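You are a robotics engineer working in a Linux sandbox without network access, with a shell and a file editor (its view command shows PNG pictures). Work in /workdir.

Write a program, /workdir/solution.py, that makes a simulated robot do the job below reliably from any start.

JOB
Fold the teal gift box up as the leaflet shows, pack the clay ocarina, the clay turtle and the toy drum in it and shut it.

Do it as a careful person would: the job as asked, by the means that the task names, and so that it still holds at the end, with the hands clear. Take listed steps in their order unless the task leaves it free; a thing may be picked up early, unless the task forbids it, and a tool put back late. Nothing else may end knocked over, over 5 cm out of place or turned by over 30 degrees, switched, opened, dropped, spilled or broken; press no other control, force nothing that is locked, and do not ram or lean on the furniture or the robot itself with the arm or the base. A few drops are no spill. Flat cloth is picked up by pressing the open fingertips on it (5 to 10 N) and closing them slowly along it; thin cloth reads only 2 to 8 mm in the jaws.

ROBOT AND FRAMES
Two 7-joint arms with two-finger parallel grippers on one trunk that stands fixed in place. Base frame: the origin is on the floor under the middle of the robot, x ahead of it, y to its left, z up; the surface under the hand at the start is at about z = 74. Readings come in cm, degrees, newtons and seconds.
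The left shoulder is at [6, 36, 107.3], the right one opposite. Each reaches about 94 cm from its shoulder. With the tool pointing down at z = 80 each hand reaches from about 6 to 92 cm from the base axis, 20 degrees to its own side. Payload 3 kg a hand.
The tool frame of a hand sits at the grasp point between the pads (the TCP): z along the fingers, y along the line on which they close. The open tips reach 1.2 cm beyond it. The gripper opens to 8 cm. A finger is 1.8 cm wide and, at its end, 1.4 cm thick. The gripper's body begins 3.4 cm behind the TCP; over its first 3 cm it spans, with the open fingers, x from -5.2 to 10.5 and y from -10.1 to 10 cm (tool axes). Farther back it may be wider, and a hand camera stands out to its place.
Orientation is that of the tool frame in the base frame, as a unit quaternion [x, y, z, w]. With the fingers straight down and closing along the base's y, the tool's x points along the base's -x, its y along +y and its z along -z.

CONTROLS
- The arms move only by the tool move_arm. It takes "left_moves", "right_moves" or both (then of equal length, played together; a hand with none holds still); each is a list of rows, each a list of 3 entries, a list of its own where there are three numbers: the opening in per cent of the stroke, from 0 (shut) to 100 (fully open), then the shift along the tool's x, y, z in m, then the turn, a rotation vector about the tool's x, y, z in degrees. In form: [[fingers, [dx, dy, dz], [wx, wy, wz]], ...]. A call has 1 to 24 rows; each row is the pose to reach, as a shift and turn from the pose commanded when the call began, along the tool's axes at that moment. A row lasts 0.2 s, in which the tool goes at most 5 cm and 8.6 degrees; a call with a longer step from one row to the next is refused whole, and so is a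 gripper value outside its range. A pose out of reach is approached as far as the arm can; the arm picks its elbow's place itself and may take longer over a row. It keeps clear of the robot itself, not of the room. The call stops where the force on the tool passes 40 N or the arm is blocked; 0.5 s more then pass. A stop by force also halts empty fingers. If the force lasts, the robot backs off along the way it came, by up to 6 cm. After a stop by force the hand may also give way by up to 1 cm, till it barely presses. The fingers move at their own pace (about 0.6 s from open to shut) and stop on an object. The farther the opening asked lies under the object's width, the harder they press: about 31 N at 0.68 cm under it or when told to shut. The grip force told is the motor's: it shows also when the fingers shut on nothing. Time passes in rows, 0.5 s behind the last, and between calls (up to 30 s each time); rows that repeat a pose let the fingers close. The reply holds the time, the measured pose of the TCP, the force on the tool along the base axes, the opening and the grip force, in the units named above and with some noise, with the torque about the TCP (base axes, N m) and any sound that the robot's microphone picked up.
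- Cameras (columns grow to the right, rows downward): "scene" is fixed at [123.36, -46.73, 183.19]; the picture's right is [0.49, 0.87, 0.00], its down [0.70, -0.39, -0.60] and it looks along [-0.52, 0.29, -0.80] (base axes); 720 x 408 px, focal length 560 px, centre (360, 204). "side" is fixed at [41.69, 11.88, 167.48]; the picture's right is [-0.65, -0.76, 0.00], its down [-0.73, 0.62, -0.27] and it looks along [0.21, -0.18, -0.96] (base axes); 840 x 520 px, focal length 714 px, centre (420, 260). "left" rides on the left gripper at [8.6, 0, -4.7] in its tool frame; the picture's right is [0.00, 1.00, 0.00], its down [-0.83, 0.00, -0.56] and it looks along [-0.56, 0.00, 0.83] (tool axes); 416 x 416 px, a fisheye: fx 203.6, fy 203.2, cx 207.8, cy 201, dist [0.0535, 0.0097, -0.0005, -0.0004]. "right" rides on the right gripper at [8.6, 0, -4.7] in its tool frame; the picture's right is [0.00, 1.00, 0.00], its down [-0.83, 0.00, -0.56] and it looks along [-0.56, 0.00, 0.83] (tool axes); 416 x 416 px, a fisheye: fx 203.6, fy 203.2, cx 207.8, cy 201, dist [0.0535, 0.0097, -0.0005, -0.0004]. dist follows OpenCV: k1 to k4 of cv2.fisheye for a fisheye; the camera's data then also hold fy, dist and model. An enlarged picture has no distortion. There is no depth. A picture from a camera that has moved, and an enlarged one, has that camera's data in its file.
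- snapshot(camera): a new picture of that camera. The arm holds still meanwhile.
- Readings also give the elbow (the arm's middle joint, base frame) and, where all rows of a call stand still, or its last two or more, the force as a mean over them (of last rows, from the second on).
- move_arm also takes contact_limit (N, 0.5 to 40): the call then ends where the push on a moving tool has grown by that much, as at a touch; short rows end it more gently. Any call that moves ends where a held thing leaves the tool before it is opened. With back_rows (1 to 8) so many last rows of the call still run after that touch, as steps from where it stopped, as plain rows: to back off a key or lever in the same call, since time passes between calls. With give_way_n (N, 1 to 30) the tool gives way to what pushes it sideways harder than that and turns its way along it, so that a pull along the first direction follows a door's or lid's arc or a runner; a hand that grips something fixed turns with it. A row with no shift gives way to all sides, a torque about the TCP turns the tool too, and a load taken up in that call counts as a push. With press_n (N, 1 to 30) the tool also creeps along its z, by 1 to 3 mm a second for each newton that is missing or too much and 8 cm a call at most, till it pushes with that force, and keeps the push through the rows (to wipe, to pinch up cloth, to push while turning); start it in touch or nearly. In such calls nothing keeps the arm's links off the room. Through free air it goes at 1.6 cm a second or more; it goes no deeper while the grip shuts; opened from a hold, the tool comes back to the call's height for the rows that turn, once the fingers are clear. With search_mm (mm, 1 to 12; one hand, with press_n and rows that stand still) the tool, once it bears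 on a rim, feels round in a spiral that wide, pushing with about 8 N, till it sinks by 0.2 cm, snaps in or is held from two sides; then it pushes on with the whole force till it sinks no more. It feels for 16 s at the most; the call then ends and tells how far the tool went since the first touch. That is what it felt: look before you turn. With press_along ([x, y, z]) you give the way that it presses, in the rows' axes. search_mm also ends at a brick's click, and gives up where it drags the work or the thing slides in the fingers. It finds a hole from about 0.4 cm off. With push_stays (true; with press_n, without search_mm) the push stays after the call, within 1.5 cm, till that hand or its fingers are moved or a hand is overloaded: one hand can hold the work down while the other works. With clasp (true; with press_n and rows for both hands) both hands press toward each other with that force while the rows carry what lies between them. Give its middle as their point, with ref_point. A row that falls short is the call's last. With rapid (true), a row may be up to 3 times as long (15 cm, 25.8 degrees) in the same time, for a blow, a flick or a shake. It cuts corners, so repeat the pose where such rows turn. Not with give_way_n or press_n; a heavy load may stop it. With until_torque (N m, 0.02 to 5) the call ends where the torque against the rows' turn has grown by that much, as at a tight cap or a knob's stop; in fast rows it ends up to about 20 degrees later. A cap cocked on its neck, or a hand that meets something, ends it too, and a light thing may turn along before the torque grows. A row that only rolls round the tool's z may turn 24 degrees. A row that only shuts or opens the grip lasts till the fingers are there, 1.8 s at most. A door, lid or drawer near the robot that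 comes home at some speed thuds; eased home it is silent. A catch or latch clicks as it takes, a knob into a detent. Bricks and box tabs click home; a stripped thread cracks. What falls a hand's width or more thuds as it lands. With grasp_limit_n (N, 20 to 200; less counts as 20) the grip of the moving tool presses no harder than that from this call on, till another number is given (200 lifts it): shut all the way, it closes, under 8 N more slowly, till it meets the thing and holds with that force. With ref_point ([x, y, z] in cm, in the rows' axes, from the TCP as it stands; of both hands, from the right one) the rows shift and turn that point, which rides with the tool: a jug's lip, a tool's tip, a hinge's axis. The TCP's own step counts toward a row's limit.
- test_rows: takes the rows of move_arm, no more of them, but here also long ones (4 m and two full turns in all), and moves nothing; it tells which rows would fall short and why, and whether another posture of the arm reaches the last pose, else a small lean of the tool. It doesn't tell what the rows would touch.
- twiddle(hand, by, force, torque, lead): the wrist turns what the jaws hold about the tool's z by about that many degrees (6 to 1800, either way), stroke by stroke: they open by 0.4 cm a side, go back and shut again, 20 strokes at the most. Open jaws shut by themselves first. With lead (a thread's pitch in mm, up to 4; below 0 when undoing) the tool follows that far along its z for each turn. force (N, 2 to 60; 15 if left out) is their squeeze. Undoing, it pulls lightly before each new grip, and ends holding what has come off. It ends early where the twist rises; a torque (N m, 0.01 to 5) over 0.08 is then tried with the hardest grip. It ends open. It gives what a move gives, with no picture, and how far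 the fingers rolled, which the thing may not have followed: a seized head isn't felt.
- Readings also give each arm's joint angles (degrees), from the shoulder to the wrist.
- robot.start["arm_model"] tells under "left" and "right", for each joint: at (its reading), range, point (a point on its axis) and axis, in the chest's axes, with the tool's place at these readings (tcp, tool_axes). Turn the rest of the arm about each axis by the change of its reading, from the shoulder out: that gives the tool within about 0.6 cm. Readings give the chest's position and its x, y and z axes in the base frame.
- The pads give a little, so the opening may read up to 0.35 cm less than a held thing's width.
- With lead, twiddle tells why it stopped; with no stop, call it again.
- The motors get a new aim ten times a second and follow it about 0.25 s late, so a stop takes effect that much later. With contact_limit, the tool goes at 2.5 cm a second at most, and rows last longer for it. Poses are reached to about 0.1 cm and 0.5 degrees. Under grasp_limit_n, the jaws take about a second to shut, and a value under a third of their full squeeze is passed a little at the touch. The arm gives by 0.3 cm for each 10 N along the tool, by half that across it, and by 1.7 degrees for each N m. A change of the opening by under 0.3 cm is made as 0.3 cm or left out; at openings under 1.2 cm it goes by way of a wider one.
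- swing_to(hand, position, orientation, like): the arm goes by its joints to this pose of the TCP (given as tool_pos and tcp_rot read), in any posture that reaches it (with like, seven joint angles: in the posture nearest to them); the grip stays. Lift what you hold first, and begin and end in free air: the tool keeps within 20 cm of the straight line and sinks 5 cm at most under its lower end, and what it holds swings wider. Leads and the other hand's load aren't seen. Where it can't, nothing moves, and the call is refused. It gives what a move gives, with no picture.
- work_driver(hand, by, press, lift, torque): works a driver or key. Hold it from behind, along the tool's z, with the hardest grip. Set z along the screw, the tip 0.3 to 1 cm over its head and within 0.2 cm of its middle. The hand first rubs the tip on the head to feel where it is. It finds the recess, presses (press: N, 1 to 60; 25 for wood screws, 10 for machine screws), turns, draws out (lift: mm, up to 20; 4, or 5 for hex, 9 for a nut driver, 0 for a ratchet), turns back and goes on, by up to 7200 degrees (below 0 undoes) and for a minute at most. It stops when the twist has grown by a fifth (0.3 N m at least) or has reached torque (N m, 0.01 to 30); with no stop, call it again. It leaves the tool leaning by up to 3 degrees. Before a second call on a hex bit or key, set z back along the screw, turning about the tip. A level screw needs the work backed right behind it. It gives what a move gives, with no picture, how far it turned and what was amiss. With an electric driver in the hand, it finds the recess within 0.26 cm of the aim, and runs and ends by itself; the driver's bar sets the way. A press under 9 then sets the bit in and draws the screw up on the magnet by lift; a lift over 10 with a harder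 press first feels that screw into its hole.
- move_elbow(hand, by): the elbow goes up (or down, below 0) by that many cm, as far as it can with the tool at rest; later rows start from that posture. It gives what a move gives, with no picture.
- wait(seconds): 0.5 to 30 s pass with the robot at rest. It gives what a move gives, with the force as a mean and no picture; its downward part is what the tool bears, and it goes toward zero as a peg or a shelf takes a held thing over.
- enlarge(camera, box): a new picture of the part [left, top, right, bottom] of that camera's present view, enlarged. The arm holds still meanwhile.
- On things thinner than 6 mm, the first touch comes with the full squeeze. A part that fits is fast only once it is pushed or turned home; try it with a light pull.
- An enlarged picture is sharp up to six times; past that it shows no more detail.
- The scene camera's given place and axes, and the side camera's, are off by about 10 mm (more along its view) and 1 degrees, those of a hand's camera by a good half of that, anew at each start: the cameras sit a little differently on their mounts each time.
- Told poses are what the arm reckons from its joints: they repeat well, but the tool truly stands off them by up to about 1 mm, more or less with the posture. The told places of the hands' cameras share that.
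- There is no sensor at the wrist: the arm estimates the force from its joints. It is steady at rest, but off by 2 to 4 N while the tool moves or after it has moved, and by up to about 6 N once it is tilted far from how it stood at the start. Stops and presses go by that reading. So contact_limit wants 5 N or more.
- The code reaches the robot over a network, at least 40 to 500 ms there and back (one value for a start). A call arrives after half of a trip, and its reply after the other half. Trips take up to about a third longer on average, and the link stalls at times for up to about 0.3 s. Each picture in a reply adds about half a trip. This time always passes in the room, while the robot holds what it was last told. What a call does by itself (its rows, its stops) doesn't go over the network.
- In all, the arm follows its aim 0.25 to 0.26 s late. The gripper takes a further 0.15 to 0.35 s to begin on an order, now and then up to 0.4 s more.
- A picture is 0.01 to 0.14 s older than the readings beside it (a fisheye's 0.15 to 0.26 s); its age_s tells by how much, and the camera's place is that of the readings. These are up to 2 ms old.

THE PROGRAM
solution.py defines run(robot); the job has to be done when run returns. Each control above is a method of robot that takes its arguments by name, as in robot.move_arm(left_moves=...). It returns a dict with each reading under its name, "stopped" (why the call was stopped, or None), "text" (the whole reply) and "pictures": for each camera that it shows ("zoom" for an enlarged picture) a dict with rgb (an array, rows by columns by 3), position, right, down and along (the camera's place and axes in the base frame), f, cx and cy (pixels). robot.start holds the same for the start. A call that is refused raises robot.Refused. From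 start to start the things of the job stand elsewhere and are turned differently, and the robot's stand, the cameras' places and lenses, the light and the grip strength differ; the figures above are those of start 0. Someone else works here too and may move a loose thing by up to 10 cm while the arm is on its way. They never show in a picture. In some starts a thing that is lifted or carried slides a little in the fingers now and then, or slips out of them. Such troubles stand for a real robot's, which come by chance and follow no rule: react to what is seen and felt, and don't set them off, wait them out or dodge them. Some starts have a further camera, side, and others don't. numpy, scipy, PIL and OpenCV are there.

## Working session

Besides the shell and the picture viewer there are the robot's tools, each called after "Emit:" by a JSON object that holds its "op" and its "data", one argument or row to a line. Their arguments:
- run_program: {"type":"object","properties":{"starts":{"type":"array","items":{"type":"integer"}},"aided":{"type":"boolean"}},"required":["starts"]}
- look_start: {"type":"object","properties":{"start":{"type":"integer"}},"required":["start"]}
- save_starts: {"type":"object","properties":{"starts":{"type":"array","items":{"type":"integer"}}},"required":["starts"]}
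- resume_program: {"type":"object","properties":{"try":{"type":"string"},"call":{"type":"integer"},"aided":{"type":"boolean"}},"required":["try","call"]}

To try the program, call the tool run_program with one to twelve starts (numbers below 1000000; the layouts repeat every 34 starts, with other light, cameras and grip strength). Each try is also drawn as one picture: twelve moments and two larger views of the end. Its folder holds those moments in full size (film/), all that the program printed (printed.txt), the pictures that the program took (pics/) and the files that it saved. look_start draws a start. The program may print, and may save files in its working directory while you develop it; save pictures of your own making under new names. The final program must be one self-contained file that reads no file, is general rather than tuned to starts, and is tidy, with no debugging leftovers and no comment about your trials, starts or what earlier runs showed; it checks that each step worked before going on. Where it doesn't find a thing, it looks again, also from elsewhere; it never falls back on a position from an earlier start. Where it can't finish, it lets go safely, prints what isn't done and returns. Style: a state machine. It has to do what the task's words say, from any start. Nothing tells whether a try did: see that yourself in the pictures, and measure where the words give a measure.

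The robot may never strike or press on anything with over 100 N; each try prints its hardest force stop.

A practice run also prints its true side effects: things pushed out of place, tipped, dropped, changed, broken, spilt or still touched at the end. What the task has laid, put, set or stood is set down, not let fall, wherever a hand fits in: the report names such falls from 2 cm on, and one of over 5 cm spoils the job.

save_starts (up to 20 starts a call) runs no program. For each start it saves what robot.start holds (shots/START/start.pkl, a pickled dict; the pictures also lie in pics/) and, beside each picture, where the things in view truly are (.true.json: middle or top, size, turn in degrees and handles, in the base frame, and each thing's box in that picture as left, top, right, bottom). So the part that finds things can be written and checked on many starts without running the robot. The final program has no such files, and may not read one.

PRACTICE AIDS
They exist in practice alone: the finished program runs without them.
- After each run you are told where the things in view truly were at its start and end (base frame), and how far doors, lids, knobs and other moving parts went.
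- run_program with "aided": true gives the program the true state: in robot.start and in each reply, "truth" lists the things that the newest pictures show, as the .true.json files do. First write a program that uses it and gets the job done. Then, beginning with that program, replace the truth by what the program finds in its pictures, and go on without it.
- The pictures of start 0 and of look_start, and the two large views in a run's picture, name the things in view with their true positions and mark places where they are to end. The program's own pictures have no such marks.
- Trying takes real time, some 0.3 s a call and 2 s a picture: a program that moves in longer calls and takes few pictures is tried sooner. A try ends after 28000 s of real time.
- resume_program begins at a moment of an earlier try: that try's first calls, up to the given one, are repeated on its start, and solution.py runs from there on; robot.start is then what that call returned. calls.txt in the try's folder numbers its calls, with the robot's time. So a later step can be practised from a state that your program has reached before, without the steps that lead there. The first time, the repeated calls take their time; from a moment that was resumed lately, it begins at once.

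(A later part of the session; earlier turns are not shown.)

```bash
cd /workdir; cat src/a_head.py src/b_arms.py
```

```text
"""Fold the teal gift box, pack three toys in it and shut it.

Lengths are in cm, angles in degrees. Box work is described in the box's own frame:
U across the box toward the robot's left, Y from the front wall toward the lid, Z up from the table.
"""
import re
from collections import Counter, namedtuple
from functools import partial

import cv2
import numpy as np
from scipy.ndimage import binary_fill_holes, map_coordinates
from scipy.spatial.transform import Rotation

HANDS = ('left', 'right')
SIDE = {'left': 1, 'right': -1}
OTHER = {'left': 'right', 'right': 'left'}
TABLE = 74.0
LEAFLET_LEAN = 0.5      # the leaflet leans away to the left by at least this much for each cm of height


def vec(*values):
    return np.array(values, float)


def sind(angle):
    return np.sin(np.radians(angle))


def cosd(angle):
    return np.cos(np.radians(angle))


def unit(angle):
    return vec(cosd(angle), sind(angle))


def steps(start, end, size):
    """Values from just after start up to end, at most size apart."""
    return np.linspace(start, end, int(np.ceil(abs(end - start) / size - 1e-6)) + 1)[1:]


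class Failed(Exception):
    """A step did not go as planned; the state machine looks again and decides."""


# ---------------------------------------------------------------- arms

TIP = 1.25              # fingertips beyond the TCP
FINGER = 1.25           # from a finger's pad to its back
HALF_WIDTH = 0.9        # half a finger's width
GRASP_LEVEL = 0.45      # fingertips over the floor when they take a toy
WRIST = 21.0            # wrist above the TCP, along the tool
REACH = 78.0            # comfortable distance from shoulder to wrist
ELBOW_ROOM = 28.5       # nearer to the trunk than this, two hands get in each other's way
SHOULDER = {'left': vec(6, 36, 107.3), 'right': vec(6, -36, 107.3)}
MID_HEADING = {'left': 95.0, 'right': 230.0}    # middle of each wrist's travel
ELBOWS_UP = {'left': 15.0, 'right': 22.0}       # third joint, for elbows that stand up and only a little out
ELBOWS_OUT = {'left': 45.0, 'right': 42.0}      # the same, for forearms that keep apart close to the trunk
DOWN = np.diag([1.0, -1.0, -1.0])

Pose = namedtuple('Pose', 'place axes opening')


def attitude(head, lean, roll):
    """Upright axes turned to a heading, leaned toward it and rolled toward its left."""
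    return Rotation.from_euler('ZXY', [head, -roll, lean], degrees=True).as_matrix()


def hand_angles(hand, axes):
    """Heading (within the wrist's travel), lean and roll of a tool orientation."""
    head, roll, lean = Rotation.from_matrix(axes @ DOWN).as_euler('ZXY', degrees=True)
    return vec((head - MID_HEADING[hand] + 180) % 360 + MID_HEADING[hand] - 180, lean, -roll)


def stretch(hand, pose):
    """Distance from the shoulder to the wrist in that pose."""
    return np.linalg.norm(pose.place - WRIST * pose.axes[:, 2] - SHOULDER[hand])


def safe_drop(z):
    """How far the TCP may sink in one row from that height, so that a thing in its way is not struck hard."""
    return max(0.85, (z - TABLE - 8) / 2)


class Frame:
    """A frame on the table. With mirror set its first axis is flipped."""

    def __init__(self, x, y, yaw=0.0, mirror=False, z=TABLE):
        self.origin, self.mirror = vec(x, y, z), mirror
        self.axes = attitude(yaw, 0, 0) @ np.diag([-1.0 if mirror else 1.0, 1.0, 1.0])

    def world(self, points):
        return self.origin + np.asarray(points, float) @ self.axes.T

    def local(self, points):
        return (np.asarray(points, float) - self.origin) @ self.axes

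    def pose(self, point, head, lean=0.0, roll=0.0, opening=0.0, ahead=0.0, aside=0.0):
        """The pose that puts one spot of the fingertips' plane at point.

        The camera side of the hand faces head. The spot lies ahead (toward head) and aside
        (toward head + 90) of the middle between the tips.
        """
        turn = self.axes @ attitude(head, lean, roll)
        x, z = turn[:, 0], -turn[:, 2]
        return Pose(self.world(point) - turn @ vec(ahead, aside, -TIP), np.c_[x, np.cross(z, x), z], opening)


class Arms:
    """Moves the hands through poses given in the base frame and keeps the latest readings."""

    def __init__(self, robot):
        self.robot = robot
        self.reply = robot.start
        self.aim = {hand: self.measured(hand) for hand in HANDS}
        self.stale = set()      # hands whose aim was last taken from a reading under load
        self.clicks = 0
        self.upset = False

    def measured(self, hand):
        axes = Rotation.from_quat(self.reply[hand + '_tcp_rot']).as_matrix()
        return Pose(vec(*self.reply[hand + '_tool_pos']), axes, min(8.0, self.opening(hand)))

    def opening(self, hand):
        return self.reply[hand + '_opening']

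    def grips(self, hand):
        return self.opening(hand) > self.aim[hand].opening + 0.1 and self.reply[hand + '_grasp_force'] > 5

    def holds_toy(self, hand):
        return self.grips(hand) and self.aim[hand].opening == 0 and self.opening(hand) > 2.5

    def force(self, hand):
        return vec(*self.reply[hand + '_contact_force'])

    def tips(self, hand):
        pose = self.measured(hand)
        return pose.place + TIP * pose.axes[:, 2]

    def shifted(self, hand, shift, opening=None):
        aim = self.aim[hand]
        return Pose(aim.place + shift, aim.axes, aim.opening if opening is None else opening)

    def raised(self, hand, by, opening=None):
        return self.shifted(hand, vec(0, 0, by), opening)

    def between(self, hand, start, end):
        return self._rows({hand: [end]}, 2, 15, {hand: start})[hand]

    def _rows(self, ways, step, turn, starts):
        """Cuts the ways into short rows, the same number for each hand."""
        rows = {hand: [] for hand in ways}
        last = dict(starts)
        for index in range(len(next(iter(ways.values())))):
            legs = {}
            for hand, way in ways.items():
                legs[hand] = [np.r_[pose.place, hand_angles(hand, pose.axes), pose.opening]
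                              for pose in (last[hand], way[index])]
                last[hand] = way[index]
            count = 1
            for a, b in legs.values():
                dh, dl, dr = np.abs(b - a)[3:6]
                angle = np.sqrt(dh ** 2 + dl ** 2 + dr ** 2 + 2 * dh * dl * sind(max(abs(a[5]), abs(b[5]))))
                count = max(count, int(np.ceil(max(np.linalg.norm((b - a)[:3]) / step, angle / turn) - 1e-6)))
            share = 0.0
            while share < 1 - 1e-6:
                share = min(1.0, share + 1 / count,
                            *[share + safe_drop(a[2] + (b[2] - a[2]) * share) / (a[2] - b[2])
                              for a, b in legs.values() if b[2] < a[2]])
                for hand, (a, b) in legs.items():
                    v = a + (b - a) * share
                    rows[hand].append(Pose(v[:3], attitude(*v[3:6]) @ DOWN, v[6]))
        return rows

    def _send(self, rows, options):
        """One call of move_arm; the aims follow what the robot then holds."""
        moves = {}
        for hand, poses in rows.items():
            place, axes, _ = self.aim[hand]
            moves[hand + '_moves'] = [
                [float(np.clip(pose.opening * 12.5, 0, 100)), ((pose.place - place) @ axes / 100).tolist(),
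                 np.degrees(Rotation.from_matrix(axes.T @ pose.axes).as_rotvec()).tolist()] for pose in poses]
        self.reply = self.robot.move_arm(**moves, **options)
        self.clicks += sum(line.count('click') for line in self.reply['text'].splitlines() if line.startswith('heard'))
        stop = self.reply['stopped'] or ''
        let_slip = re.search(r'row (\d+).*left the tool', stop)
        gentle = 'press_n' in options or 'as much' in stop or let_slip
        trouble = stop if stop and not gentle else None
        for hand, poses in rows.items():
            goal, now = poses[-1], self.measured(hand)
            short = hand + ' hand out of reach' in self.reply['text']
            off = np.linalg.norm(goal.place - now.place)
            turned = np.degrees(Rotation.from_matrix(goal.axes.T @ now.axes).magnitude())
            if stop or gentle or short:
                self.aim[hand] = Pose(now.place, goal.axes if gentle and turned < 1.7 else now.axes, goal.opening)
                self.stale.add(hand)
                if short and not stop and off > 0.7:
                    trouble = 'the %s hand fell short of its pose' % hand
                continue
            free = np.linalg.norm(goal.place - self.aim[hand].place) > 1 and np.linalg.norm(self.force(hand)) < 4.5
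            if free and (hand in self.stale or off > 0.25 or turned > 0.9):
                goal = Pose(now.place, now.axes if turned > 0.9 else goal.axes, goal.opening)
                self.stale.discard(hand)
            self.aim[hand] = goal
        if trouble:
            raise Failed(trouble)
        if let_slip:    # card slides out of the fingers in many a step; a lost toy shows in their opening
            rest = {hand: poses[int(let_slip.group(1)):] for hand, poses in rows.items()}
            return any(rest.values()) and self.move(rest, 4.9, 8.5, **options)
        return bool(stop)

    def move(self, ways, step=4.5, turn=8.0, **options):
        """Plays equally long lists of poses together. Tells whether a touch ended the move."""
        rows = self._rows(ways, step, turn, self.aim)
        if len(next(iter(rows.values()))) <= 24:
            return self._send(rows, options)
        if self._send({hand: poses[:24] for hand, poses in rows.items()}, options):
            return True
        return self.move({hand: poses[24:] for hand, poses in rows.items()}, 4.9, 8.5, **options)

    def swing(self, hand, pose, like):
        self.reply = self.robot.swing_to(hand=hand, position=pose.place.tolist(), like=list(like),
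                                         orientation=Rotation.from_matrix(pose.axes).as_quat().tolist())
        self.aim[hand] = self.measured(hand)._replace(opening=self.aim[hand].opening)

    def set_elbows(self, rolls):
        """Brings the elbows, which wander, to that posture. The hands have to be in free air."""
        for hand in HANDS:
            angles = vec(*self.reply[hand + '_joint angles'])
            off = angles[2] - rolls[hand]
            if abs(off) > 12:
                angles[[0, 2, 4]] += off, -off, -angles[4]
                self.swing(hand, self.aim[hand], angles.tolist())

    def make_room(self, hand):
        """Close to the trunk, lowers an elbow that stands outward: that takes its forearm away from the other one."""
        _, pitch, roll, *_ = self.reply[hand + '_joint angles']
        if self.aim[hand].place[0] < 52 and pitch * sind(roll) > 2:
            self.reply = self.robot.move_elbow(hand=hand, by=-2.5)
            self.stale.add(hand)

    def unwind(self):
        """Swings an arm whose wrist has turned over up and back into the posture of the start."""
        for hand in HANDS:
            angles = self.reply[hand + '_joint angles']
            if abs(angles[4]) > 120 or angles[5] < -15:
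                (x, y, _), axes, opening = self.aim[hand]
                upright = attitude(hand_angles(hand, axes)[0], 0, 0) @ DOWN
                high = Pose(vec(np.clip(x, 45, 65), y + 6 * SIDE[hand], TABLE + 34), upright, opening)
                self.swing(hand, high, self.robot.start[hand + '_joint angles'])

    def go(self, hand, *poses, **options):
        return self.move({hand: poses}, **options)

    def touch(self, hand, goal, step=0.3):
        """Goes toward goal till the hand meets something."""
        return self.go(hand, goal, step=step, contact_limit=5)

    def press(self, hand, force, way=None, stay=False):
        """Presses straight down with that force, on the spot or along a way."""
        aim = self.aim[hand]
        self.go(hand, *way or [aim] * 4, press_n=force, push_stays=stay, press_along=(-aim.axes[2]).tolist())

    def grip(self, hand, pose, force):
        """Shuts the fingers in that pose and tells the width of what they hold."""
        self.go(hand, *[pose._replace(opening=0.0)] * 3, grasp_limit_n=force)
        return self.opening(hand)
```

```bash
cd /workdir; cat src/c_box.py src/e_plan.py
```

```text
# ---------------------------------------------------------------- the card

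SKIN = 0.15             # half the card's thickness
SIDE_AT, END_AT = 7.65, 7.16    # creases round the base, from its middle
WALL = 5.11             # height of the walls
INNER_EDGE = 17.72      # free edge of the inner wall in the flat blank
LID = 13.3
FLAP_AT, FLAP = 25.57, 4.3
WING_AT, WING = 7.19, 4.28

Panel = namedtuple('Panel', 'parent way at outline')


def whole(*half):
    """An outline that is symmetric about the box's middle line."""
    return [*half, *[(-u, y) for u, y in reversed(half)]]


def cut_blank():
    """The panels of the flat blank. Each hangs on its parent by a crease at that distance that way."""
    panels = {
        'base': Panel(None, 0, 0, whole((SIDE_AT, -END_AT), (SIDE_AT, END_AT))),
        'front wall': Panel('base', 270, END_AT, whole((7.8, -END_AT), (7.8, -12.27))),
        'wall top': Panel('front wall', 270, 12.27, whole((7.35, -12.27), (7.35, -12.95))),
        'inner wall': Panel('wall top', 270, 12.95, whole((7.35, -12.95), (7.02, -INNER_EDGE), (6.05, -INNER_EDGE),
                                                          (5.65, -18.02), (2.7, -18.02), (2.35, -INNER_EDGE))),
        'back wall': Panel('base', 90, END_AT, whole((7.8, END_AT), (7.8, 12.27))),
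        'lid': Panel('back wall', 90, 12.27, whole((WING_AT, 12.27), (WING_AT, FLAP_AT))),
        'flap': Panel('lid', 90, FLAP_AT, whole((6.72, FLAP_AT), (5.52, 29.89))),
    }
    wing = vec((WING_AT, 13), (8.3, 13.25), (9.45, 14.3), (10.6, 15.9), (11.47, 17.65), (11.47, 23.15), (WING_AT, 25))
    side = vec((SIDE_AT, -6.82), (12.75, -6.82), (12.75, 6.82), (SIDE_AT, 6.82))
    ear = vec((7.95, 6.82), (12.55, 6.82), (12.55, 10.7), (11.6, 12.65), (7.95, 12.7))
    for hand, s in SIDE.items():
        panels[hand + ' wing'] = Panel('lid', 90 - 90 * s, WING_AT, wing * (s, 1))
        panels[hand + ' side'] = Panel('base', 90 - 90 * s, SIDE_AT, side * (s, 1))
        panels[hand + ' back ear'] = Panel(hand + ' side', 90, 6.82, ear * (s, 1))
        panels[hand + ' front ear'] = Panel(hand + ' side', 270, 6.82, ear * (s, -1))
    return panels


PANELS = cut_blank()
CREASES = [name for name in PANELS if name != 'base']


def rim(outline, spacing):
    """Points along an outline, and the outward direction at each."""
    corners = vec(*outline)
    sense = np.sign(cv2.contourArea(corners.astype(np.float32), True))
    points, outward = [], []
    for a, b in zip(corners, np.roll(corners, -1, 0)):
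        length = np.linalg.norm(b - a)
        count = int(np.ceil(length / spacing))
        points += [a + (b - a) * (k + 0.5) / count for k in range(count)]
        outward += [vec(b[1] - a[1], a[0] - b[0]) * sense / length] * count
    return vec(*points), vec(*outward)


RIMS = {name: rim(panel.outline, 0.6) for name, panel in PANELS.items()}


class Box(Frame):
    """Where the box stands and how far each crease is folded."""

    def __init__(self, x, y, yaw, folds=None):
        super().__init__(x, y, yaw, mirror=sind(yaw) < 0)
        self.stand = vec(x, y, yaw)
        self.folds = {**dict.fromkeys(CREASES, 0.0), **(folds or {})}
        self.placed = {'base': (self.axes, self.world((0, 0, SKIN)))}
        for name in CREASES:
            parent, way, at, _ = PANELS[name]
            out, up, angle = vec(*unit(way), 0), vec(0, 0, 1), self.folds[name]
            turn = (np.eye(3) + (cosd(angle) - 1) * (np.outer(out, out) + np.outer(up, up))
                    + sind(angle) * (np.outer(up, out) - np.outer(out, up)))
            axes, origin = self.placed[parent]
            self.placed[name] = axes @ turn, origin + axes @ (out - turn @ out) * at

    def refolded(self, folds):
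        return Box(*self.stand, {**self.folds, **folds})

    def lid_slope(self):
        return self.folds['back wall'] + self.folds['lid']

    def face(self, name, points, eye=None):
        """Points of the flat blank where that panel has them now: on the face turned to the eye, if given."""
        axes, origin = self.placed[name]
        lift = 0.0 if eye is None else SKIN * np.sign((eye - origin) @ axes[:, 2])
        return origin + np.asarray(points, float) @ axes[:, :2].T + lift * axes[:, 2]

    def edges(self):
        return np.vstack([self.face(name, RIMS[name][0]) for name in PANELS])


# ---------------------------------------------------------------- planning

PHASES = ('tray', 'lid', 'shut')


def outward(hand):
    """The heading, in the box's frame, that turns a hand's camera to its own side."""
    return 90 - 90 * SIDE[hand]


def roles(box):
    """The hand that works at the front wall and the one that works at the lid. The right one takes the far end."""
    return ('left', 'right') if box.mirror else ('right', 'left')


def flat_lid_holder(box, hand):
    """The pose that pins the flat lid. The right hand leans far back, since its arm passes the front wall."""
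    lean = 6 if hand == 'left' else 20
    return box.pose((2.8 * SIDE[hand], 16.5, 0.55 + HALF_WIDTH * sind(lean)), 90, lean, -12 * SIDE[hand])


def tray_holder(box, hand):
    """The pose that holds the tray down by one finger on a side wall's top."""
    return box.pose((SIDE_AT * SIDE[hand], -3.5, WALL + 0.45), 270, 20, 0, 8, aside=-4.62 * SIDE[hand])


def clearance(pose, points, load=0.0):
    """The least distance from the hand, and a toy of that radius in it, to any of the points."""
    if not len(points):
        return np.inf
    half = pose.opening / 2
    low = vec((-1, half, -1), (-1, half, -3.4), (-3, 0, -30), (-5.2, 0, -30), (-6, 0, -30), (-load, 0, -0.6))
    high = vec((1, half + 1.4, TIP), (1, half + 2.2, -1), (3, 10.2, -3.4), (10.5, 3, -3.4), (6, 6, -9), (load, load, 1.7))
    seen = (points - pose.place) @ pose.axes
    seen[:, 1] = np.abs(seen[:, 1])
    beyond = np.maximum(np.maximum(low[:, None] - seen, seen - high[:, None]), 0)[:6 if load else 5]
    return np.sqrt((beyond ** 2).sum(axis=2).min())


def toy_points(toys):
    """Points that fill the toys' bodies."""
    points = [toy.place + vec(*reach * KINDS[name].sizes[0] * unit(way), z) for name, toy in toys.items()
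              for way in range(0, 360, 30) for reach, z in ((1.1, 1.2), (0.6, 2.2))]
    return vec(*points).reshape(-1, 3)


def lack(have, want):
    return max(0.0, want - have)


def key_poses(box, phase):
    """The farthest-flung poses of a phase of the folding, and the stretch of the box that needs table under it."""
    front, lid = roles(box)
    f, l = SIDE[front], SIDE[lid]
    if phase == 'tray':
        poses = [(front, box.pose((0, -19.5, 0), outward(front))),
                 (front, box.pose((0, -16.5, 3.7), outward(front), 0, -17 * f)),
                 (lid, flat_lid_holder(box, lid)),
                 (lid, box.pose((0, 7.4, 5), 90, 32, 0, 8))]
        for hand, s in SIDE.items():
            poses += [(hand, box.pose((15 * s, 0, 0), 90)), (hand, box.pose((14.5 * s, 0, 1), outward(hand), 8)),
                      *[(hand, box.pose((5.4 * s, y, 2.6), outward(hand), 8, 0, 7)) for y in (-6.5, 6.5)]]
        return poses, (-13, 18)
    poses = [(front, tray_holder(box, front))]
    if phase == 'shut':
        return poses + [(front, box.pose((0, 12.5, 6), 90, 33, 0, 8)),
                        (lid, box.pose((3 * l, -4.5, 7.5), outward(lid), 8, -35 * l, 3)),
                        (lid, box.pose((3 * l, 27, 11), outward(lid), 8, 10 * l))], (-9, 10)
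    poses += [(lid, box.pose((4.4 * l, 32, 0), outward(lid))), (lid, box.pose((13.4 * l, 32.6, 4), outward(lid))),
              (lid, box.pose((4.4 * l, 29.7, 3.3), outward(lid), 0, 15 * l))]
    for hand, s in SIDE.items():
        poses += [(hand, box.pose((13.7 * s, 20.2, 0), 90)), (hand, box.pose((13.2 * s, 20.2, 1), outward(hand), 9)),
                  (hand, box.pose((14.9 * s, 20.2, 4), 90 - 40 * s)), (hand, box.pose((18 * s, 14, 16), outward(hand))),
                  (hand, box.pose((4.7 * s, 19.6, 0.4), outward(hand), 7, 0, 4))]
    return poses, (-9, 23.5)


class Siting:
    """Rates places for the box: in reach, on the table and clear of everything else.

    The box stands square to the robot. To be shut it needs its lid toward the robot, and turns by the right for that.
    """

    def __init__(self, box, phase, desk, toys):
        self.box, self.phase, self.desk, self.toys = box, phase, desk, toys
        self.yaw = 90 + 180 * (np.round((box.stand[2] - 90) / 180) - (box.mirror and phase == 'shut'))
        self.mirror = sind(self.yaw) < 0
        self.later = PHASES[PHASES.index(phase) + 1:len(PHASES) - self.mirror]
        self.rim = box.local(box.edges())
        self.toy_points = toy_points(toys)

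    def trouble(self, stand, phase):
        """By how many cm, in all, that stand falls short for the phase."""
        frame = Frame(*stand, self.mirror)
        poses, span = key_poses(frame, phase)
        corners = frame.world([(u, y, 0) for u in (-9.5, 9.5) for y in span])
        return (lack(corners[:, 0].min(), self.desk.near) + lack(corners[:, 1].min(), self.desk.right)
                + sum(lack(REACH, stretch(hand, pose)) for hand, pose in poses)
                + lack(min(pose.place[0] for _, pose in poses), ELBOW_ROOM)
                + lack(min(clearance(pose, self.desk.obstacles) for hand, pose in poses if hand == 'left'), 2)
                + 3 * lack(min(clearance(pose, self.toy_points) for _, pose in poses), 1))

    def shove(self, stand):
        """How far the card would push into the toys on its way to that stand."""
        worst = 0.0
        for share in np.linspace(0.2, 1, 5):
            rim = Frame(*self.box.stand + share * (stand - self.box.stand), self.mirror).world(self.rim)
            for name, toy in self.toys.items():
                gap = np.linalg.norm((rim - toy.place)[:, :2], axis=1).min()
                inside = cv2.pointPolygonTest(cv2.convexHull(rim[:, :2].astype(np.float32)), toy.place[:2], False) > 0
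                worst = max(worst, lack(-gap if inside else gap, KINDS[name].radius + 0.5))
        return worst

    def best(self):
        def cost(place):
            stand = vec(*place, self.yaw)
            return (self.trouble(stand, self.phase) + 0.3 * sum(self.trouble(stand, phase) for phase in self.later)
                    + 0.5 * self.shove(stand) + 0.01 * np.linalg.norm(place - self.box.stand[:2])
                    + 0.03 * lack(place[1] - self.desk.right, 13) + 0.1 * lack(place[1], -18) + 0.03 * lack(place[0], 52))

        place = min((vec(x, y) for x in range(42, 70, 4) for y in range(-28, 4, 4)), key=cost)
        for size in (2, 1, 0.5):
            place = min((place + size * vec(x, y) for x in (-1, 0, 1) for y in (-1, 0, 1)), key=cost)
        return vec(*place, self.yaw)


def within_wrist(hand, pose):
    return abs(hand_angles(hand, pose.axes)[0] - MID_HEADING[hand]) < 158


def grasps(name, toy, points):
    """For each hand, the best way to take the toy and its cost. Far toys are taken with the hand leaning back."""
    kind, spot = KINDS[name], Frame(*toy.place[:2], z=toy.place[2])
    best = {}
    for hand in HANDS:
        for head in toy.heading + np.arange(0, 360, 15):
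            for lean in range(0, -41, -8):
                for opening in (7.2, 5.8):
                    pose = spot.pose((0, 0, GRASP_LEVEL + 0.95 * sind(-lean)), head, lean, 0, opening)
                    pose = pose._replace(place=pose.place + vec(*unit(head), 0) * 0.6 * sind(-lean))
                    cost = (3 * lack(REACH, stretch(hand, pose)) - lean / 12 + 0.4 * (7.2 - opening) + 0.3 * (hand == 'right')
                            + (kind.sizes[0] > kind.sizes[1]) * 3 * sind(head - toy.heading) ** 2)
                    if within_wrist(hand, pose) and cost < best.get(hand, (np.inf,))[0]:
                        cost += 5 * lack(clearance(pose, points), 1.5)
                        best[hand] = min(best.get(hand, (np.inf,)), (cost, pose), key=lambda option: option[0])
    return best


def stowed(name, toy, box, slack=0.0):
    """Whether the toy lies in the tray, clear of where the wings and the flap go."""
    u, y, _ = box.local(toy.place)
    size = KINDS[name].sizes[0] - slack
    return abs(u) + size < 6.5 and -5.6 < y - size and y + size < 6.7


def slot(name, hand, box, others, points):
    """The best pose in which that hand can lay the toy in the tray, and its cost."""
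    kind = KINDS[name]
    best = np.inf, None
    for u in kind.slot[0] + np.arange(-7, 7.1, 0.5):
        for y in kind.slot[1] + np.arange(-6, 6.1, 0.5):
            place = box.world((u, y, 0))
            if not stowed(name, Toy(place, 0), box, slack=-0.3):
                continue
            base = 0.2 * np.hypot(u - kind.slot[0], y - kind.slot[1]) + 5 * sum(
                lack(np.linalg.norm((place - toy.place)[:2]), kind.sizes[0] + KINDS[other].sizes[0] + 0.8)
                for other, toy in others.items())
            for head in range(0, 360, 90):
                pose = box.pose((u, y, 2 * SKIN + GRASP_LEVEL), head, 0, 0, 2 * kind.sizes[1] + 0.8)
                cost = (base + 3 * lack(REACH, stretch(hand, pose))
                        + 5 * lack(6.5 - abs(u), kind.radius if head % 180 == 0 else 0))
                if within_wrist(hand, pose) and cost < best[0]:
                    cost += 5 * lack(clearance(pose._replace(place=pose.place + vec(0, 0, 1)), points), 0.6)
                    best = min(best, (cost, pose), key=lambda option: option[0])
    return best
```

```bash
cd /workdir; cat src/f_steps.py
```

```text
# ---------------------------------------------------------------- folding

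AJAR = {'back wall': 89, 'lid': 54, 'flap': 57}


def lifted(pose, by):
    return pose._replace(place=pose.place + vec(0, 0, by))


def over(pose, height):
    """That pose with the fingertips at this height over the table."""
    return lifted(pose, TABLE + height - pose.place[2] - TIP * pose.axes[2, 2])


class Crease:
    """One spot on a crease, with a panel of that length lying flat beyond it."""

    def __init__(self, box, way, at, length, beside):
        self.box, self.way, self.at, self.length, self.beside = box, way, at, length, vec(*beside)

    def point(self, out, z):
        return vec(*self.beside + (self.at + out) * unit(self.way), z)

    def on_panel(self, angle, radius):
        """How far out and up the panel's outer face is at that fold and radius."""
        return radius * unit(angle) + SKIN * vec(sind(angle), 1 - cosd(angle))

    def finger_back(self, out, z, head, tilt=0.0, lean=0.0):
        """The back of the shut fingers faces the crease; the hand tilts away from it."""
        sense = sind(self.way - head)
        return self.box.pose(self.point(out, z), head, lean, sense * tilt, aside=-sense * FINGER)

    def finger_side(self, out, z, lean, ahead=HALF_WIDTH):
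        """The side of the shut fingers faces the crease; the camera faces away from it."""
        return self.box.pose(self.point(out, z), self.way, lean, ahead=-ahead)


class Lid:
    """Poses of the open hand that shuts the lid, for given folds of back wall, lid and flap."""

    def __init__(self, box, hand):
        self.box, self.hand, self.side = box, hand, SIDE[hand]

    @staticmethod
    def on_lid(back, lid, inset):
        return vec(END_AT, SKIN) + WALL * unit(back) + (LID - inset) * unit(back + lid) + SKIN * unit(back + lid - 90)

    @staticmethod
    def on_flap(back, lid, flap, out):
        return (vec(END_AT, SKIN) + WALL * unit(back) + LID * unit(back + lid)
                + out * unit(back + lid + flap) + SKIN * unit(back + lid + flap - 90))

    def pose(self, point, tilt, opening, aside):
        return self.box.pose((3 * self.side, *point), outward(self.hand), 8, self.side * tilt, opening,
                             aside=self.side * aside)

    def pushing(self, back, lid, flap, tilt, opening):
        """The leading finger is on the flap."""
        pad = back + lid + flap > 180 - tilt
        point = self.on_flap(back, lid, flap, 3.4 - FINGER * pad)
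        return self.pose(point, tilt, opening, -opening / 2 - FINGER * (not pad))

    def tucking(self, back, lid, flap, inset, hover):
        """One pad is on the flap, the other on or over the lid."""
        point = self.on_flap(back, lid, flap, 2.2)
        span = point - self.on_lid(back, lid, inset) - hover * unit(back + lid - 90)
        opening = np.linalg.norm(span)
        return self.pose(point, np.degrees(np.arctan2(span[1], -span[0])), opening, -opening / 2)

    def closing(self, back, lid, tilt, opening):
        """The trailing finger is on the lid."""
        return self.pose(self.on_lid(back, lid, 2.6), tilt, opening, opening / 2)


def through(shape, *keys):
    """The poses of that shape on the way from each of these sets of numbers to the next."""
    way = []
    for a, b in zip(vec(*keys), vec(*keys[1:])):
        count = int(max(abs(sum(b[:2] - a[:2])) / 2.5, abs(b[2] - a[2]) / 5)) + 1
        way += [shape(*a + (b - a) * share) for share in steps(0, 1, 1 / count)]
    return way


class Folder:
    """The hand movements that fold the box. Each takes the box as it was last seen."""

    def __init__(self, arms):
        self.arms = arms

    def hold(self, hand, pose, force):
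        """Comes down on the card and keeps it pressed to the table."""
        self.arms.go(hand, lifted(pose, 0.6))
        self.arms.touch(hand, lifted(pose, -0.9))
        self.arms.press(hand, force, stay=True)
        if abs(self.arms.measured(hand).place[2] - pose.place[2]) > 0.9:
            raise Failed('the %s hand found nothing to hold down' % hand)

    def take_wall(self, hand, pose, force=30):
        if not 0.12 < self.arms.grip(hand, pose, force) < 0.7:
            raise Failed('the %s hand did not get hold of the card' % hand)

    def lift_edge(self, hand, crease, head, force, top=48):
        """Feels for a flat panel's edge, bites into it with that force and raises it: it then stays off the table."""
        def finger(out, z=0.0, tilt=0.0):
            return crease.finger_back(out, level + z, head, tilt)

        def push():
            return (arms.force(hand) - free) @ out

        arms, edge, level = self.arms, crease.length, 0.0
        out = crease.box.axes @ vec(*unit(crease.way), 0)
        arms.go(hand, over(finger(edge + 0.9), arms.tips(hand)[2] - TABLE), finger(edge + 1.1, 1.5))
        if arms.touch(hand, finger(edge + 0.9, 0.3), step=0.25):
            raise Failed('something lies in the way of the %s hand' % hand)
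        if arms.touch(hand, finger(edge + 0.9, -0.25), step=0.06):
            level = np.clip(arms.tips(hand)[2] - TABLE + 0.02, -0.08, 0.08)
        arms.go(hand, finger(edge + 0.8))
        free = arms.force(hand)
        for _ in range(6):
            arms.touch(hand, finger(edge - 1.2), step=0.15)
            felt, bite = edge + (arms.measured(hand).place - finger(edge).place) @ out, 0.28
            arms.go(hand, finger(felt - bite))
            if push() > 3.3:
                break
        else:
            raise Failed('the %s hand did not feel the edge' % hand)
        while push() < force and bite < 0.6:
            bite += 0.12
            arms.go(hand, finger(felt - bite))
        crease.at += felt - edge
        arms.go(hand, *[finger(*crease.on_panel(a, edge - bite), np.interp(a, (10, 50), (0, 15))) for a in steps(0, top, 3)])
        arms.go(hand, finger(edge + 1, 2.15, 10), step=1)

    def push_over(self, hand, crease, finger, top, force=0, dwell=0):
        """Gets under a raised panel and folds it to that angle, or till it resists with that force.

        finger(out, z, angle) gives the poses. The crease sets further while the finger dwells there for so many rows.
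        """
        def at(angle):
            radius = crease.length - np.interp(angle, (15, 50, 90, 130), (0.25, 0.8, 1.2, 1.0))
            return finger(*crease.on_panel(angle, radius) - (0, np.interp(angle, (15, 50, 75), (0.6, 0.4, 0))), angle)

        easy = top - 25 if force else top
        self.arms.go(hand, finger(crease.length + 1, 2.2, 15), finger(crease.length + 0.8, 0.5, 15), at(15))
        self.arms.go(hand, *map(at, steps(15, easy, 5.5)), *[at(easy)] * dwell)
        if force:
            self.arms.go(hand, *map(at, steps(easy, top, 1.8)), contact_limit=force)
        self.arms.go(hand, *map(at, steps(easy, 0.45 * top, 10)))

    def drag(self, box, goal):
        """Moves the flat blank to a new stand under the fingertips, which slip by about a fifth of the way."""
        arms = self.arms
        stands = [Box(*box.stand + share * (goal - box.stand)) for share in np.linspace(-0.12, 1.12, 5)]
        ways = {hand: [stand.pose((10.2 * SIDE[hand], 0, 0.45), outward(hand), 8, 0, 6) for stand in stands]
                for hand in HANDS}
        if max(stretch(hand, pose) for hand in HANDS for pose in ways[hand]) > REACH + 1.5:
            way = [stand.pose((0, 0, 0.45), outward('right'), 8, 0, 6) for stand in stands]
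            ways = {'right': way}
            self.stand_aside('left')
        arms.move({hand: [over(way[0], 12), lifted(way[0], 0.6)] for hand, way in ways.items()})
        arms.move({hand: [lifted(way[0], -0.9)] for hand, way in ways.items()}, step=0.3, contact_limit=5)
        arms.move({hand: [arms.aim[hand]] * 5 for hand in ways}, press_n=9)
        arms.move({hand: [lifted(pose, arms.aim[hand].place[2] - pose.place[2]) for pose in way[1:]]
                   for hand, way in ways.items()}, step=0.6, turn=2, press_n=9)
        arms.move({hand: [arms.raised(hand, 3)] for hand in ways}, step=1)

    def slide(self, box, goal):
        """Moves the box to a new stand by a side wall, if one is up."""
        arms = self.arms

        def way(hand):
            slant = 90 - box.folds[hand + ' side']
            stands = [Frame(*box.stand + share * (goal - box.stand), box.mirror) for share in np.linspace(0, 1, 13)]
            return [stand.pose((SIDE[hand] * (SIDE_AT + 3 * sind(slant)), 0, 3.1), 90, 0, -SIDE[hand] * slant)
                    for stand in stands]

        hands = [hand for hand in HANDS
                 if box.folds[hand + ' side'] > 55 and all(within_wrist(hand, pose) for pose in way(hand))]
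        if not hands:
            self.drag(box, goal)
            return
        hand = min(hands, key=lambda hand: max(stretch(hand, pose) for pose in way(hand)))
        start, *rest = way(hand)
        self.stand_aside(OTHER[hand])
        arms.go(hand, over(start, 16)._replace(opening=3.5), start._replace(opening=3.5))
        self.take_wall(hand, start)
        arms.go(hand, *rest, step=0.8, turn=3)
        arms.go(hand, *[rest[-1]._replace(opening=3.0)] * 2)

    def stand_aside(self, hand):
        self.arms.go(hand, Frame(0, 0).pose((48, 36 * SIDE[hand], 35), 180 - 90 * SIDE[hand], opening=8))

    def fold_side(self, box, hand):
        """Folds a side far past upright, since it springs back, while the other hand holds the base."""
        other, crease = OTHER[hand], Crease(box, outward(hand), SIDE_AT, WALL, (0, 0))
        holding = box.pose((3.8 * SIDE[other], 0, 0.45), outward(other), 10, 0, 4)
        flat = box.folds[hand + ' side'] < 14
        ready = crease.finger_back(WALL + 2, 12, 90) if flat else crease.finger_side(WALL + 1, 12, 9)
        self.arms.move({hand: [ready], other: [over(holding, 12)]})
        self.hold(other, holding, 24)
        if flat:
            self.lift_edge(hand, crease, 90, 8, 52)
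        self.push_over(hand, crease, lambda out, z, _: crease.finger_side(out, z, 9), 162, 27)
        self.arms.go(hand, self.arms.raised(hand, 4))

    def square_sides(self, box):
        """Pushes sides that have sunk upright again, from both hands at once."""
        creases = {hand: Crease(box, outward(hand), SIDE_AT, WALL, (0, 2)) for hand in HANDS}

        def way(*points, **options):
            self.arms.move({hand: [crease.finger_side(out, z, 10) for out, z in points]
                            for hand, crease in creases.items()}, **options)

        way((6, 13), (6, 1.5))
        way((3.5, 1.5), (0.9, 3.6), step=0.5)
        way((-0.3, 3.8), step=0.15, contact_limit=10)
        way((1.5, 3.8), (2, 13), step=1.5)

    def fold_ears(self, box, hand, ends):
        """One open hand sweeps a side's ears in, its inner finger backing the wall; the other holds the far side."""
        arms, s, other = self.arms, SIDE[hand], OTHER[hand]

        def holding(slant, opening=0.0):
            return box.pose((-s * (SIDE_AT + 2.6 * sind(slant)), 0, SKIN + 2.6 * cosd(slant)), 90, 0, s * slant, opening)

        def spanning(end, inner, outer):
            inner, outer = vec(*inner) * (s, end), vec(*outer) * (s, end)
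            head = np.degrees(np.arctan2(*(outer - inner)[::-1] * end)) - 90 * s
            return box.pose((*(inner + outer) / 2, 2.6), head, 8 * cosd(outward(hand) - head),
                            8 * sind(outward(hand) - head), np.linalg.norm(outer - inner) - 1.3)

        arms.move({hand: [box.pose((14 * s, 0, 13), outward(hand), 12, 0, 6.5)], other: [over(holding(8, 5), 12)]})
        arms.go(other, holding(8, 5))
        self.take_wall(other, holding(8))
        arms.go(other, lifted(holding(20), -0.1), turn=4)
        for end in ends:
            way = [spanning(end, *fingers) for fingers in (
                ((5.9, 3), (12.2, 9.3)), ((6.65, 3), (9.3, 10.3)), ((6.65, 2.5), (7, 10.6)), ((6.65, 2), (5, 10)),
                ((6.4, 0.5), (4.4, 8.2)), ((6, -2), (4.4, 5.6)), ((6, -3.5), (5.2, 4.2)), ((6, -4.5), (6, 3.4)))]
            arms.go(hand, lifted(way[0], 6), way[0])
            arms.go(hand, *way[1:], way[-1], step=0.9, turn=4)
            arms.go(hand, *way[-2:2:-1], lifted(way[3], 6), step=1.5)
        arms.go(hand, box.pose((15 * s, 0, 14), outward(hand), 12, 0, 6.5))
        arms.go(other, holding(8), *[holding(8, 4)] * 3, turn=4)

    def hold_lid_flat(self, box, hand):
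        pose = flat_lid_holder(box, hand)
        self.arms.go(hand, over(pose, 14))
        self.hold(hand, pose, 22)

    def curl_front(self, box):
        """Stands the inner wall up, to have a handle for the front wall."""
        hand, other = roles(box)
        head, crease = outward(hand), Crease(box, 270, 12.45, INNER_EDGE - 12.45, (0, 0))

        def at(angle):
            """The finger rises with the edge: a downward drag would fold the inner wall before the wall top."""
            out, z = crease.on_panel(angle, crease.length)
            lag = np.interp(angle, (10, 25, 60, 100), (0.8, 0.6, 0.2, 0.6))
            return crease.finger_back(out, z - lag, head, np.interp(angle, (10, 45, 100), (10, 17, 15)))

        self.hold_lid_flat(box, other)
        self.arms.go(hand, crease.finger_back(crease.length + 1, 14, head))
        if box.folds['wall top'] + box.folds['inner wall'] < 14:
            self.lift_edge(hand, crease, head, 4.5, 52)
        self.arms.go(hand, *[crease.finger_back(crease.length + 0.8, z, head, 10) for z in (2.2, 0.3)], at(10))
        self.arms.go(hand, *map(at, steps(10, 100, 4)))
        self.arms.go(hand, *map(at, steps(100, 45, 10)))

    def raise_front(self, box):
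        """Grips the inner wall and carries the front wall up by it."""
        arms, (hand, other) = self.arms, roles(box)

        def pose(y, z, opening, tilt=0.0):
            return box.pose((0, y, z), outward(hand), 4, SIDE[hand] * tilt, opening)

        def carried(angle):
            tilt = np.interp(angle, (0, 30, 90), (0, 10, 15))
            y = -END_AT - WALL * cosd(angle) + np.interp(angle, (0, 20, 70, 90), (-0.33, 0, 0.18, 0))
            return pose(y + 2.25 * sind(tilt), SKIN + WALL * sind(angle) + 2.25 * cosd(tilt), 0, tilt)

        self.hold_lid_flat(box, other)
        arms.go(hand, pose(-13.9, 14, 8), pose(-13.9, 2.2, 8))
        arms.go(hand, *[pose(-12.6 - opening / 6, 2.4 - opening / 40, opening) for opening in steps(8, 1, 0.5)])
        self.take_wall(hand, carried(0))
        arms.go(hand, *map(carried, steps(0, 87, 3)))
        arms.go(hand, *[pose(-7 - opening / 2, 7.6, opening) for opening in steps(0, 8, 1)], pose(-11, 14, 8))

    def hold_ears(self, box, hand):
        """Draws both back ears in and down: that holds the tray, with its sides upright and all ears low."""
        arms = self.arms
        y = np.mean([box.local(box.face(side + ' back ear', (12.55 * s, 10.7)))[1] for side, s in SIDE.items()])
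        pose = box.pose((0, y, 5), 90, 32, 0, 8)
        arms.go(hand, over(pose, 14), over(pose, 6.7))
        arms.touch(hand, over(pose, 4.5))
        arms.press(hand, 14, [arms.raised(hand, 0, opening) for opening in np.repeat((7.3, 6.6, 5.8, 5), 4)])
        arms.press(hand, 16, stay=True)
        if arms.tips(hand)[2] < TABLE + 4.3:
            raise Failed('the %s hand slipped off the ears' % hand)

    def tuck_front(self, box):
        """Sweeps the inner wall over the ears and down into the tray, and fastens it there."""
        arms, (hand, other) = self.arms, roles(box)
        s = SIDE[hand]

        def leading(y, z, opening=4.6, tilt=0.0):
            """The back of the finger that faces the lid is there; the hand tilts toward the front."""
            return box.pose((3 * s, y, z), outward(hand), 2, -s * tilt, opening, aside=s * (opening / 2 + FINGER))

        if box.folds['wall top'] + box.folds['inner wall'] < 70:
            keys = (-14.5, 7.3), (-11, 7.6), (-9, 8), (-6, 7.9), (-3.5, 7), (-3, 5.8)
        else:
            keys = (-6, 7.2, 8, 25), (1, 7.6, 8, 25), (-2, 6.2, 4.8, 15)
        arms.go(hand, lifted(leading(*keys[0]), 7))
        self.hold_ears(box, other)
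        arms.go(hand, leading(*keys[0]))
        arms.go(hand, *[leading(*key) for key in keys[1:]], step=0.6, turn=3)
        if not arms.go(hand, leading(-2.8, 4.5, 4.2), leading(-3.1, 1.25, 4.2), step=0.3, contact_limit=28):
            self.seat_tabs(box)
        arms.go(hand, *[arms.aim[hand]._replace(opening=4.6)] * 3, leading(-3.3, 8), leading(-9, 12))
        arms.go(other, arms.raised(other, 3), step=1)

    def straddling(self, box, opening, tilt=0.0):
        hand = roles(box)[0]
        return box.pose((3 * SIDE[hand], -6.83, 1.25), outward(hand), 2, SIDE[hand] * tilt, opening)

    def seat_tabs(self, box):
        """Pinches the inner wall to the front wall, rocking it over the base, and presses its tabs home by the palm."""
        arms, hand = self.arms, roles(box)[0]
        arms.go(hand, *[self.straddling(box, opening) for opening in np.repeat((3.4, 2.6, 1.8), 3)], grasp_limit_n=40)
        for _ in range(6):
            width = arms.grip(hand, self.straddling(box, 0), 40)
            if width <= 1.1:
                break
            arms.go(hand, *[self.straddling(box, 0, tilt) for tilt in (3, 6, 6, 3, 0, -3, -3, 0, 0)], grasp_limit_n=40)
        if 0.7 < width <= 1.1:
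            lightly = self.straddling(box, width - 0.2)
            arms.go(hand, *[lightly] * 6)
            arms.touch(hand, lifted(lightly, -1), step=0.15)
            arms.press(hand, 20, [arms.aim[hand]] * 6)
            arms.press(hand, 16, [arms.raised(hand, 0, 2.0)] * 6)

    def reseat_tabs(self, box):
        hand, astride = roles(box)[0], self.straddling(box, 4.2)
        self.arms.go(hand, over(astride, 14), over(astride, 6))
        self.arms.go(hand, astride, step=0.5, contact_limit=10)
        self.seat_tabs(box)
        self.arms.go(hand, *[self.arms.raised(hand, 0, 4.2)] * 3, over(astride, 12))

    def lid_holder(self, box, hand, spot, angle, clear=0.0):
        """The pose that holds the lid at that spot (U, Y and the hand's lean) while it slopes by that angle."""
        s, (u, y, lean) = SIDE[hand], spot
        point = vec(END_AT, 0.3 + HALF_WIDTH * sind(lean)) + (y - END_AT) * unit(angle) + clear * unit(angle + 90)
        return box.pose((u * s, *point), outward(hand), lean, -s * min(angle, box.lid_slope(), 30), 4)

    def hold_lid(self, box, hand, spot):
        """Presses the lid, which may slope up, flat to the table."""
        way = [self.lid_holder(box, hand, spot, angle) for angle in steps(box.lid_slope() + 12, 5, 4)]
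        self.arms.set_elbows(ELBOWS_OUT)
        self.arms.go(hand, over(way[0], 18), *way)
        self.arms.make_room(hand)
        self.hold(hand, self.lid_holder(box, hand, spot, 0, 0.15), 24)

    def release_lid(self, box, hand, spot):
        top = box.lid_slope() + 8
        self.arms.go(hand, *[self.lid_holder(box, hand, spot, angle) for angle in steps(0, top, 3)],
                     self.lid_holder(box, hand, spot, top, 8))

    def hold_tray(self, box, hand):
        pose = tray_holder(box, hand)
        self.arms.go(hand, over(pose, 16))
        self.hold(hand, pose, 15)

    def bend_flap(self, box):
        """Folds the flap just past upright: it has to stay springy to hold the lid shut."""
        (other, hand), spot = roles(box), (5.2, 17, 18)
        head, crease = outward(hand), Crease(box, 90, FLAP_AT - 0.1, FLAP, (4.4 * SIDE[hand], 0))
        ready = crease.finger_back(FLAP + 1.5, 4, head, 0, 3)
        beside = ready._replace(place=ready.place + 9 * SIDE[hand] * box.axes[:, 0])
        self.hold_lid(box, other, spot)
        self.arms.go(hand, over(beside, 14), beside, ready)
        if box.folds['flap'] < 14:
            self.lift_edge(hand, crease, head, 8)
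        self.push_over(hand, crease, lambda out, z, angle: crease.finger_back(
            out, z, head, np.interp(angle, (15, 50, 100), (8, 15, 10)), np.interp(angle, (30, 90), (0, 8))), 100)
        self.arms.go(hand, ready, beside, over(beside, 14))
        self.release_lid(box, other, spot)

    def push_ears(self, box, hand):
        """Pushes both back ears in once more: one that stands out a little would wedge the back wall."""
        def pose(y, z=2.8):
            return box.pose((0, y, z), 90, 25, 0, 6)

        self.arms.go(hand, pose(12, 16), pose(12))
        self.arms.go(hand, pose(5.4), step=0.8)
        self.arms.go(hand, pose(9), pose(12, 12), step=2)

    def raise_back(self, box):
        """Carries the back wall upright by the flap, lets the lid sink back and folds the flap over again."""
        arms, (other, hand) = self.arms, roles(box)
        s, pinch = SIDE[hand], 1.5
        back, lid = (box.folds['back wall'], box.folds['lid']) if box.lid_slope() > 5 else (0.0, 0.0)

        def carried(angle, bend, tilt, opening=0.0):
            point = vec(END_AT, SKIN) + WALL * unit(angle) + (LID - 0.05) * unit(angle + bend) + pinch * unit(90 + tilt)
            return box.pose((3 * s, *point + opening / 8 * unit(tilt)), outward(hand), 10, -s * tilt, opening)

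        first = min(back + lid, 20)
        self.hold_tray(box, other)
        if back < 10:
            self.push_ears(box, hand)
        arms.go(hand, over(carried(back, lid, first, 8), 20), *[carried(back, lid, first, o) for o in steps(8.5, 1, 0.5)])
        self.take_wall(hand, carried(back, lid, first))
        pinch += arms.measured(hand).place[2] - carried(back, lid, first).place[2]
        arms.go(hand, *[carried(angle, np.clip(0.3 * angle, lid, 6), np.interp(angle, (back, 50), (first, 14)))
                        for angle in steps(back, 92, 2)])
        arms.go(hand, *[carried(angle, 0, np.interp(angle, (22, 70), (31, 14))) for angle in steps(92, 22, 3)])
        arms.go(hand, *[carried(22 + opening, 0, 31 - 1.5 * opening, opening) for opening in steps(0, 7, 1)])
        arms.go(hand, arms.raised(hand, 7))

    def fold_wing(self, box, hand):
        """Folds this hand's wing right over, so that it then stays upright."""
        crease, spot = Crease(box, outward(hand), WING_AT, WING, (0, 20.2)), (4.7, 19.6, 7)
        self.hold_lid(box, OTHER[hand], spot)
        self.arms.go(hand, crease.finger_side(WING + 4.5, 14, 9), crease.finger_side(WING + 2.5, 4, 9))
        self.arms.make_room(hand)
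        if box.folds[hand + ' wing'] < 14:
            self.arms.go(hand, crease.finger_back(WING + 2.2, 4, 90))
            self.lift_edge(hand, crease, 90, 8)
        self.push_over(hand, crease, lambda out, z, _: crease.finger_side(out, z, 9), 175, dwell=7)
        self.arms.go(hand, self.arms.raised(hand, 4), box.pose((18 * SIDE[hand], 14, 16), outward(hand)))
        self.release_lid(box, OTHER[hand], spot)

    def swing_lid(self, box):
        """Swings the lid over by its flap, till it is ajar. The other hand ends where its camera sees that."""
        arms, (other, hand) = self.arms, roles(box)
        pushing = Lid(box, hand).pushing
        back, lid, flap = box.folds['back wall'], box.folds['lid'], np.clip(box.folds['flap'], 38, 56)
        first, upright, ajar = (back, lid, flap, 10, 2), (88, 30, 61, 10, 3.6), (*AJAR.values(), -16, 3.6)
        if back + lid >= 110:
            arms.go(hand, lifted(pushing(*ajar), 12))
            arms.go(hand, pushing(*ajar), step=0.6)
        else:
            behind = pushing(*first)._replace(place=pushing(*first).place + 1.5 * box.axes[:, 1])
            keys = [key for key in ((48, 16, 60, 15, 3), (70, 22, 62, 15, 3.6)) if sum(key[:2]) > back + lid + 18]
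            self.hold_tray(box, other)
            arms.go(hand, *[lifted(behind, 8)] * 3)
            arms.go(hand, behind, pushing(*first))
            arms.go(hand, *through(pushing, first, (back + 6, lid + 5, flap + 8, 12, 2), *keys, upright))
            arms.go(other, arms.raised(other, 1), box.pose((18.7 * SIDE[other], -6, 9), 270, 20, 0, 8))
            if arms.go(hand, *through(pushing, upright, ajar), contact_limit=13):
                raise Failed('a wing caught on a side wall')
        arms.go(other, box.pose((26 * SIDE[other], 2, 14), outward(other), opening=8))

    def tuck_flap(self, box):
        """Bends the flap in, with the other hand behind the box as a stop, and starts it down inside the front wall."""
        arms, (other, hand) = self.arms, roles(box)
        lid, s = Lid(box, hand), SIDE[other]

        def backstop(y, z, u=0.0, lean=33):
            return box.pose((s * u, y, z), 90, lean, 0, 8)

        arms.go(other, backstop(14, 12, 22, 10), backstop(12.5, 6), backstop(10, 4))
        arms.go(other, backstop(8.05, 4), step=0.4)
        arms.go(hand, *through(lid.tucking, (89, 54, 57, 0.8, 0.8), (89, 56, 70, 1.2, 0.7), (89, 58, 85, 1.8, 0.4),
                               (89, 60, 107, 2.4, 0.2), (89, 68, 107, 2.6, 0)))
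        jammed = arms.go(hand, *through(lid.tucking, (89, 68, 107, 2.6, 0), (89, 77, 107, 2.6, 0)), contact_limit=14)
        if not jammed:
            arms.go(hand, *through(lid.closing, (89, 77, -35, 3.1), (89, 78, -12, 4), (89, 80, 5, 4.6)))
        arms.go(other, backstop(11, 4.2), backstop(14, 14, 20, 10))
        if jammed:
            raise Failed('the flap caught on the front wall')

    def press_lid(self, box):
        """Pushes the lid level with the rim, and no deeper."""
        arms, hand = self.arms, roles(box)[1]
        way = through(Lid(box, hand).closing, (89, 80, 5, 4.6), (88.5, 86, 5, 4.6), (88.5, 92.5, 4, 4.6))
        if box.lid_slope() >= 160:
            arms.go(hand, lifted(way[0], 10), lifted(way[0], 2.5))
        arms.go(hand, *way, step=0.2)
        arms.go(hand, arms.raised(hand, 1.5), step=0.4)
```

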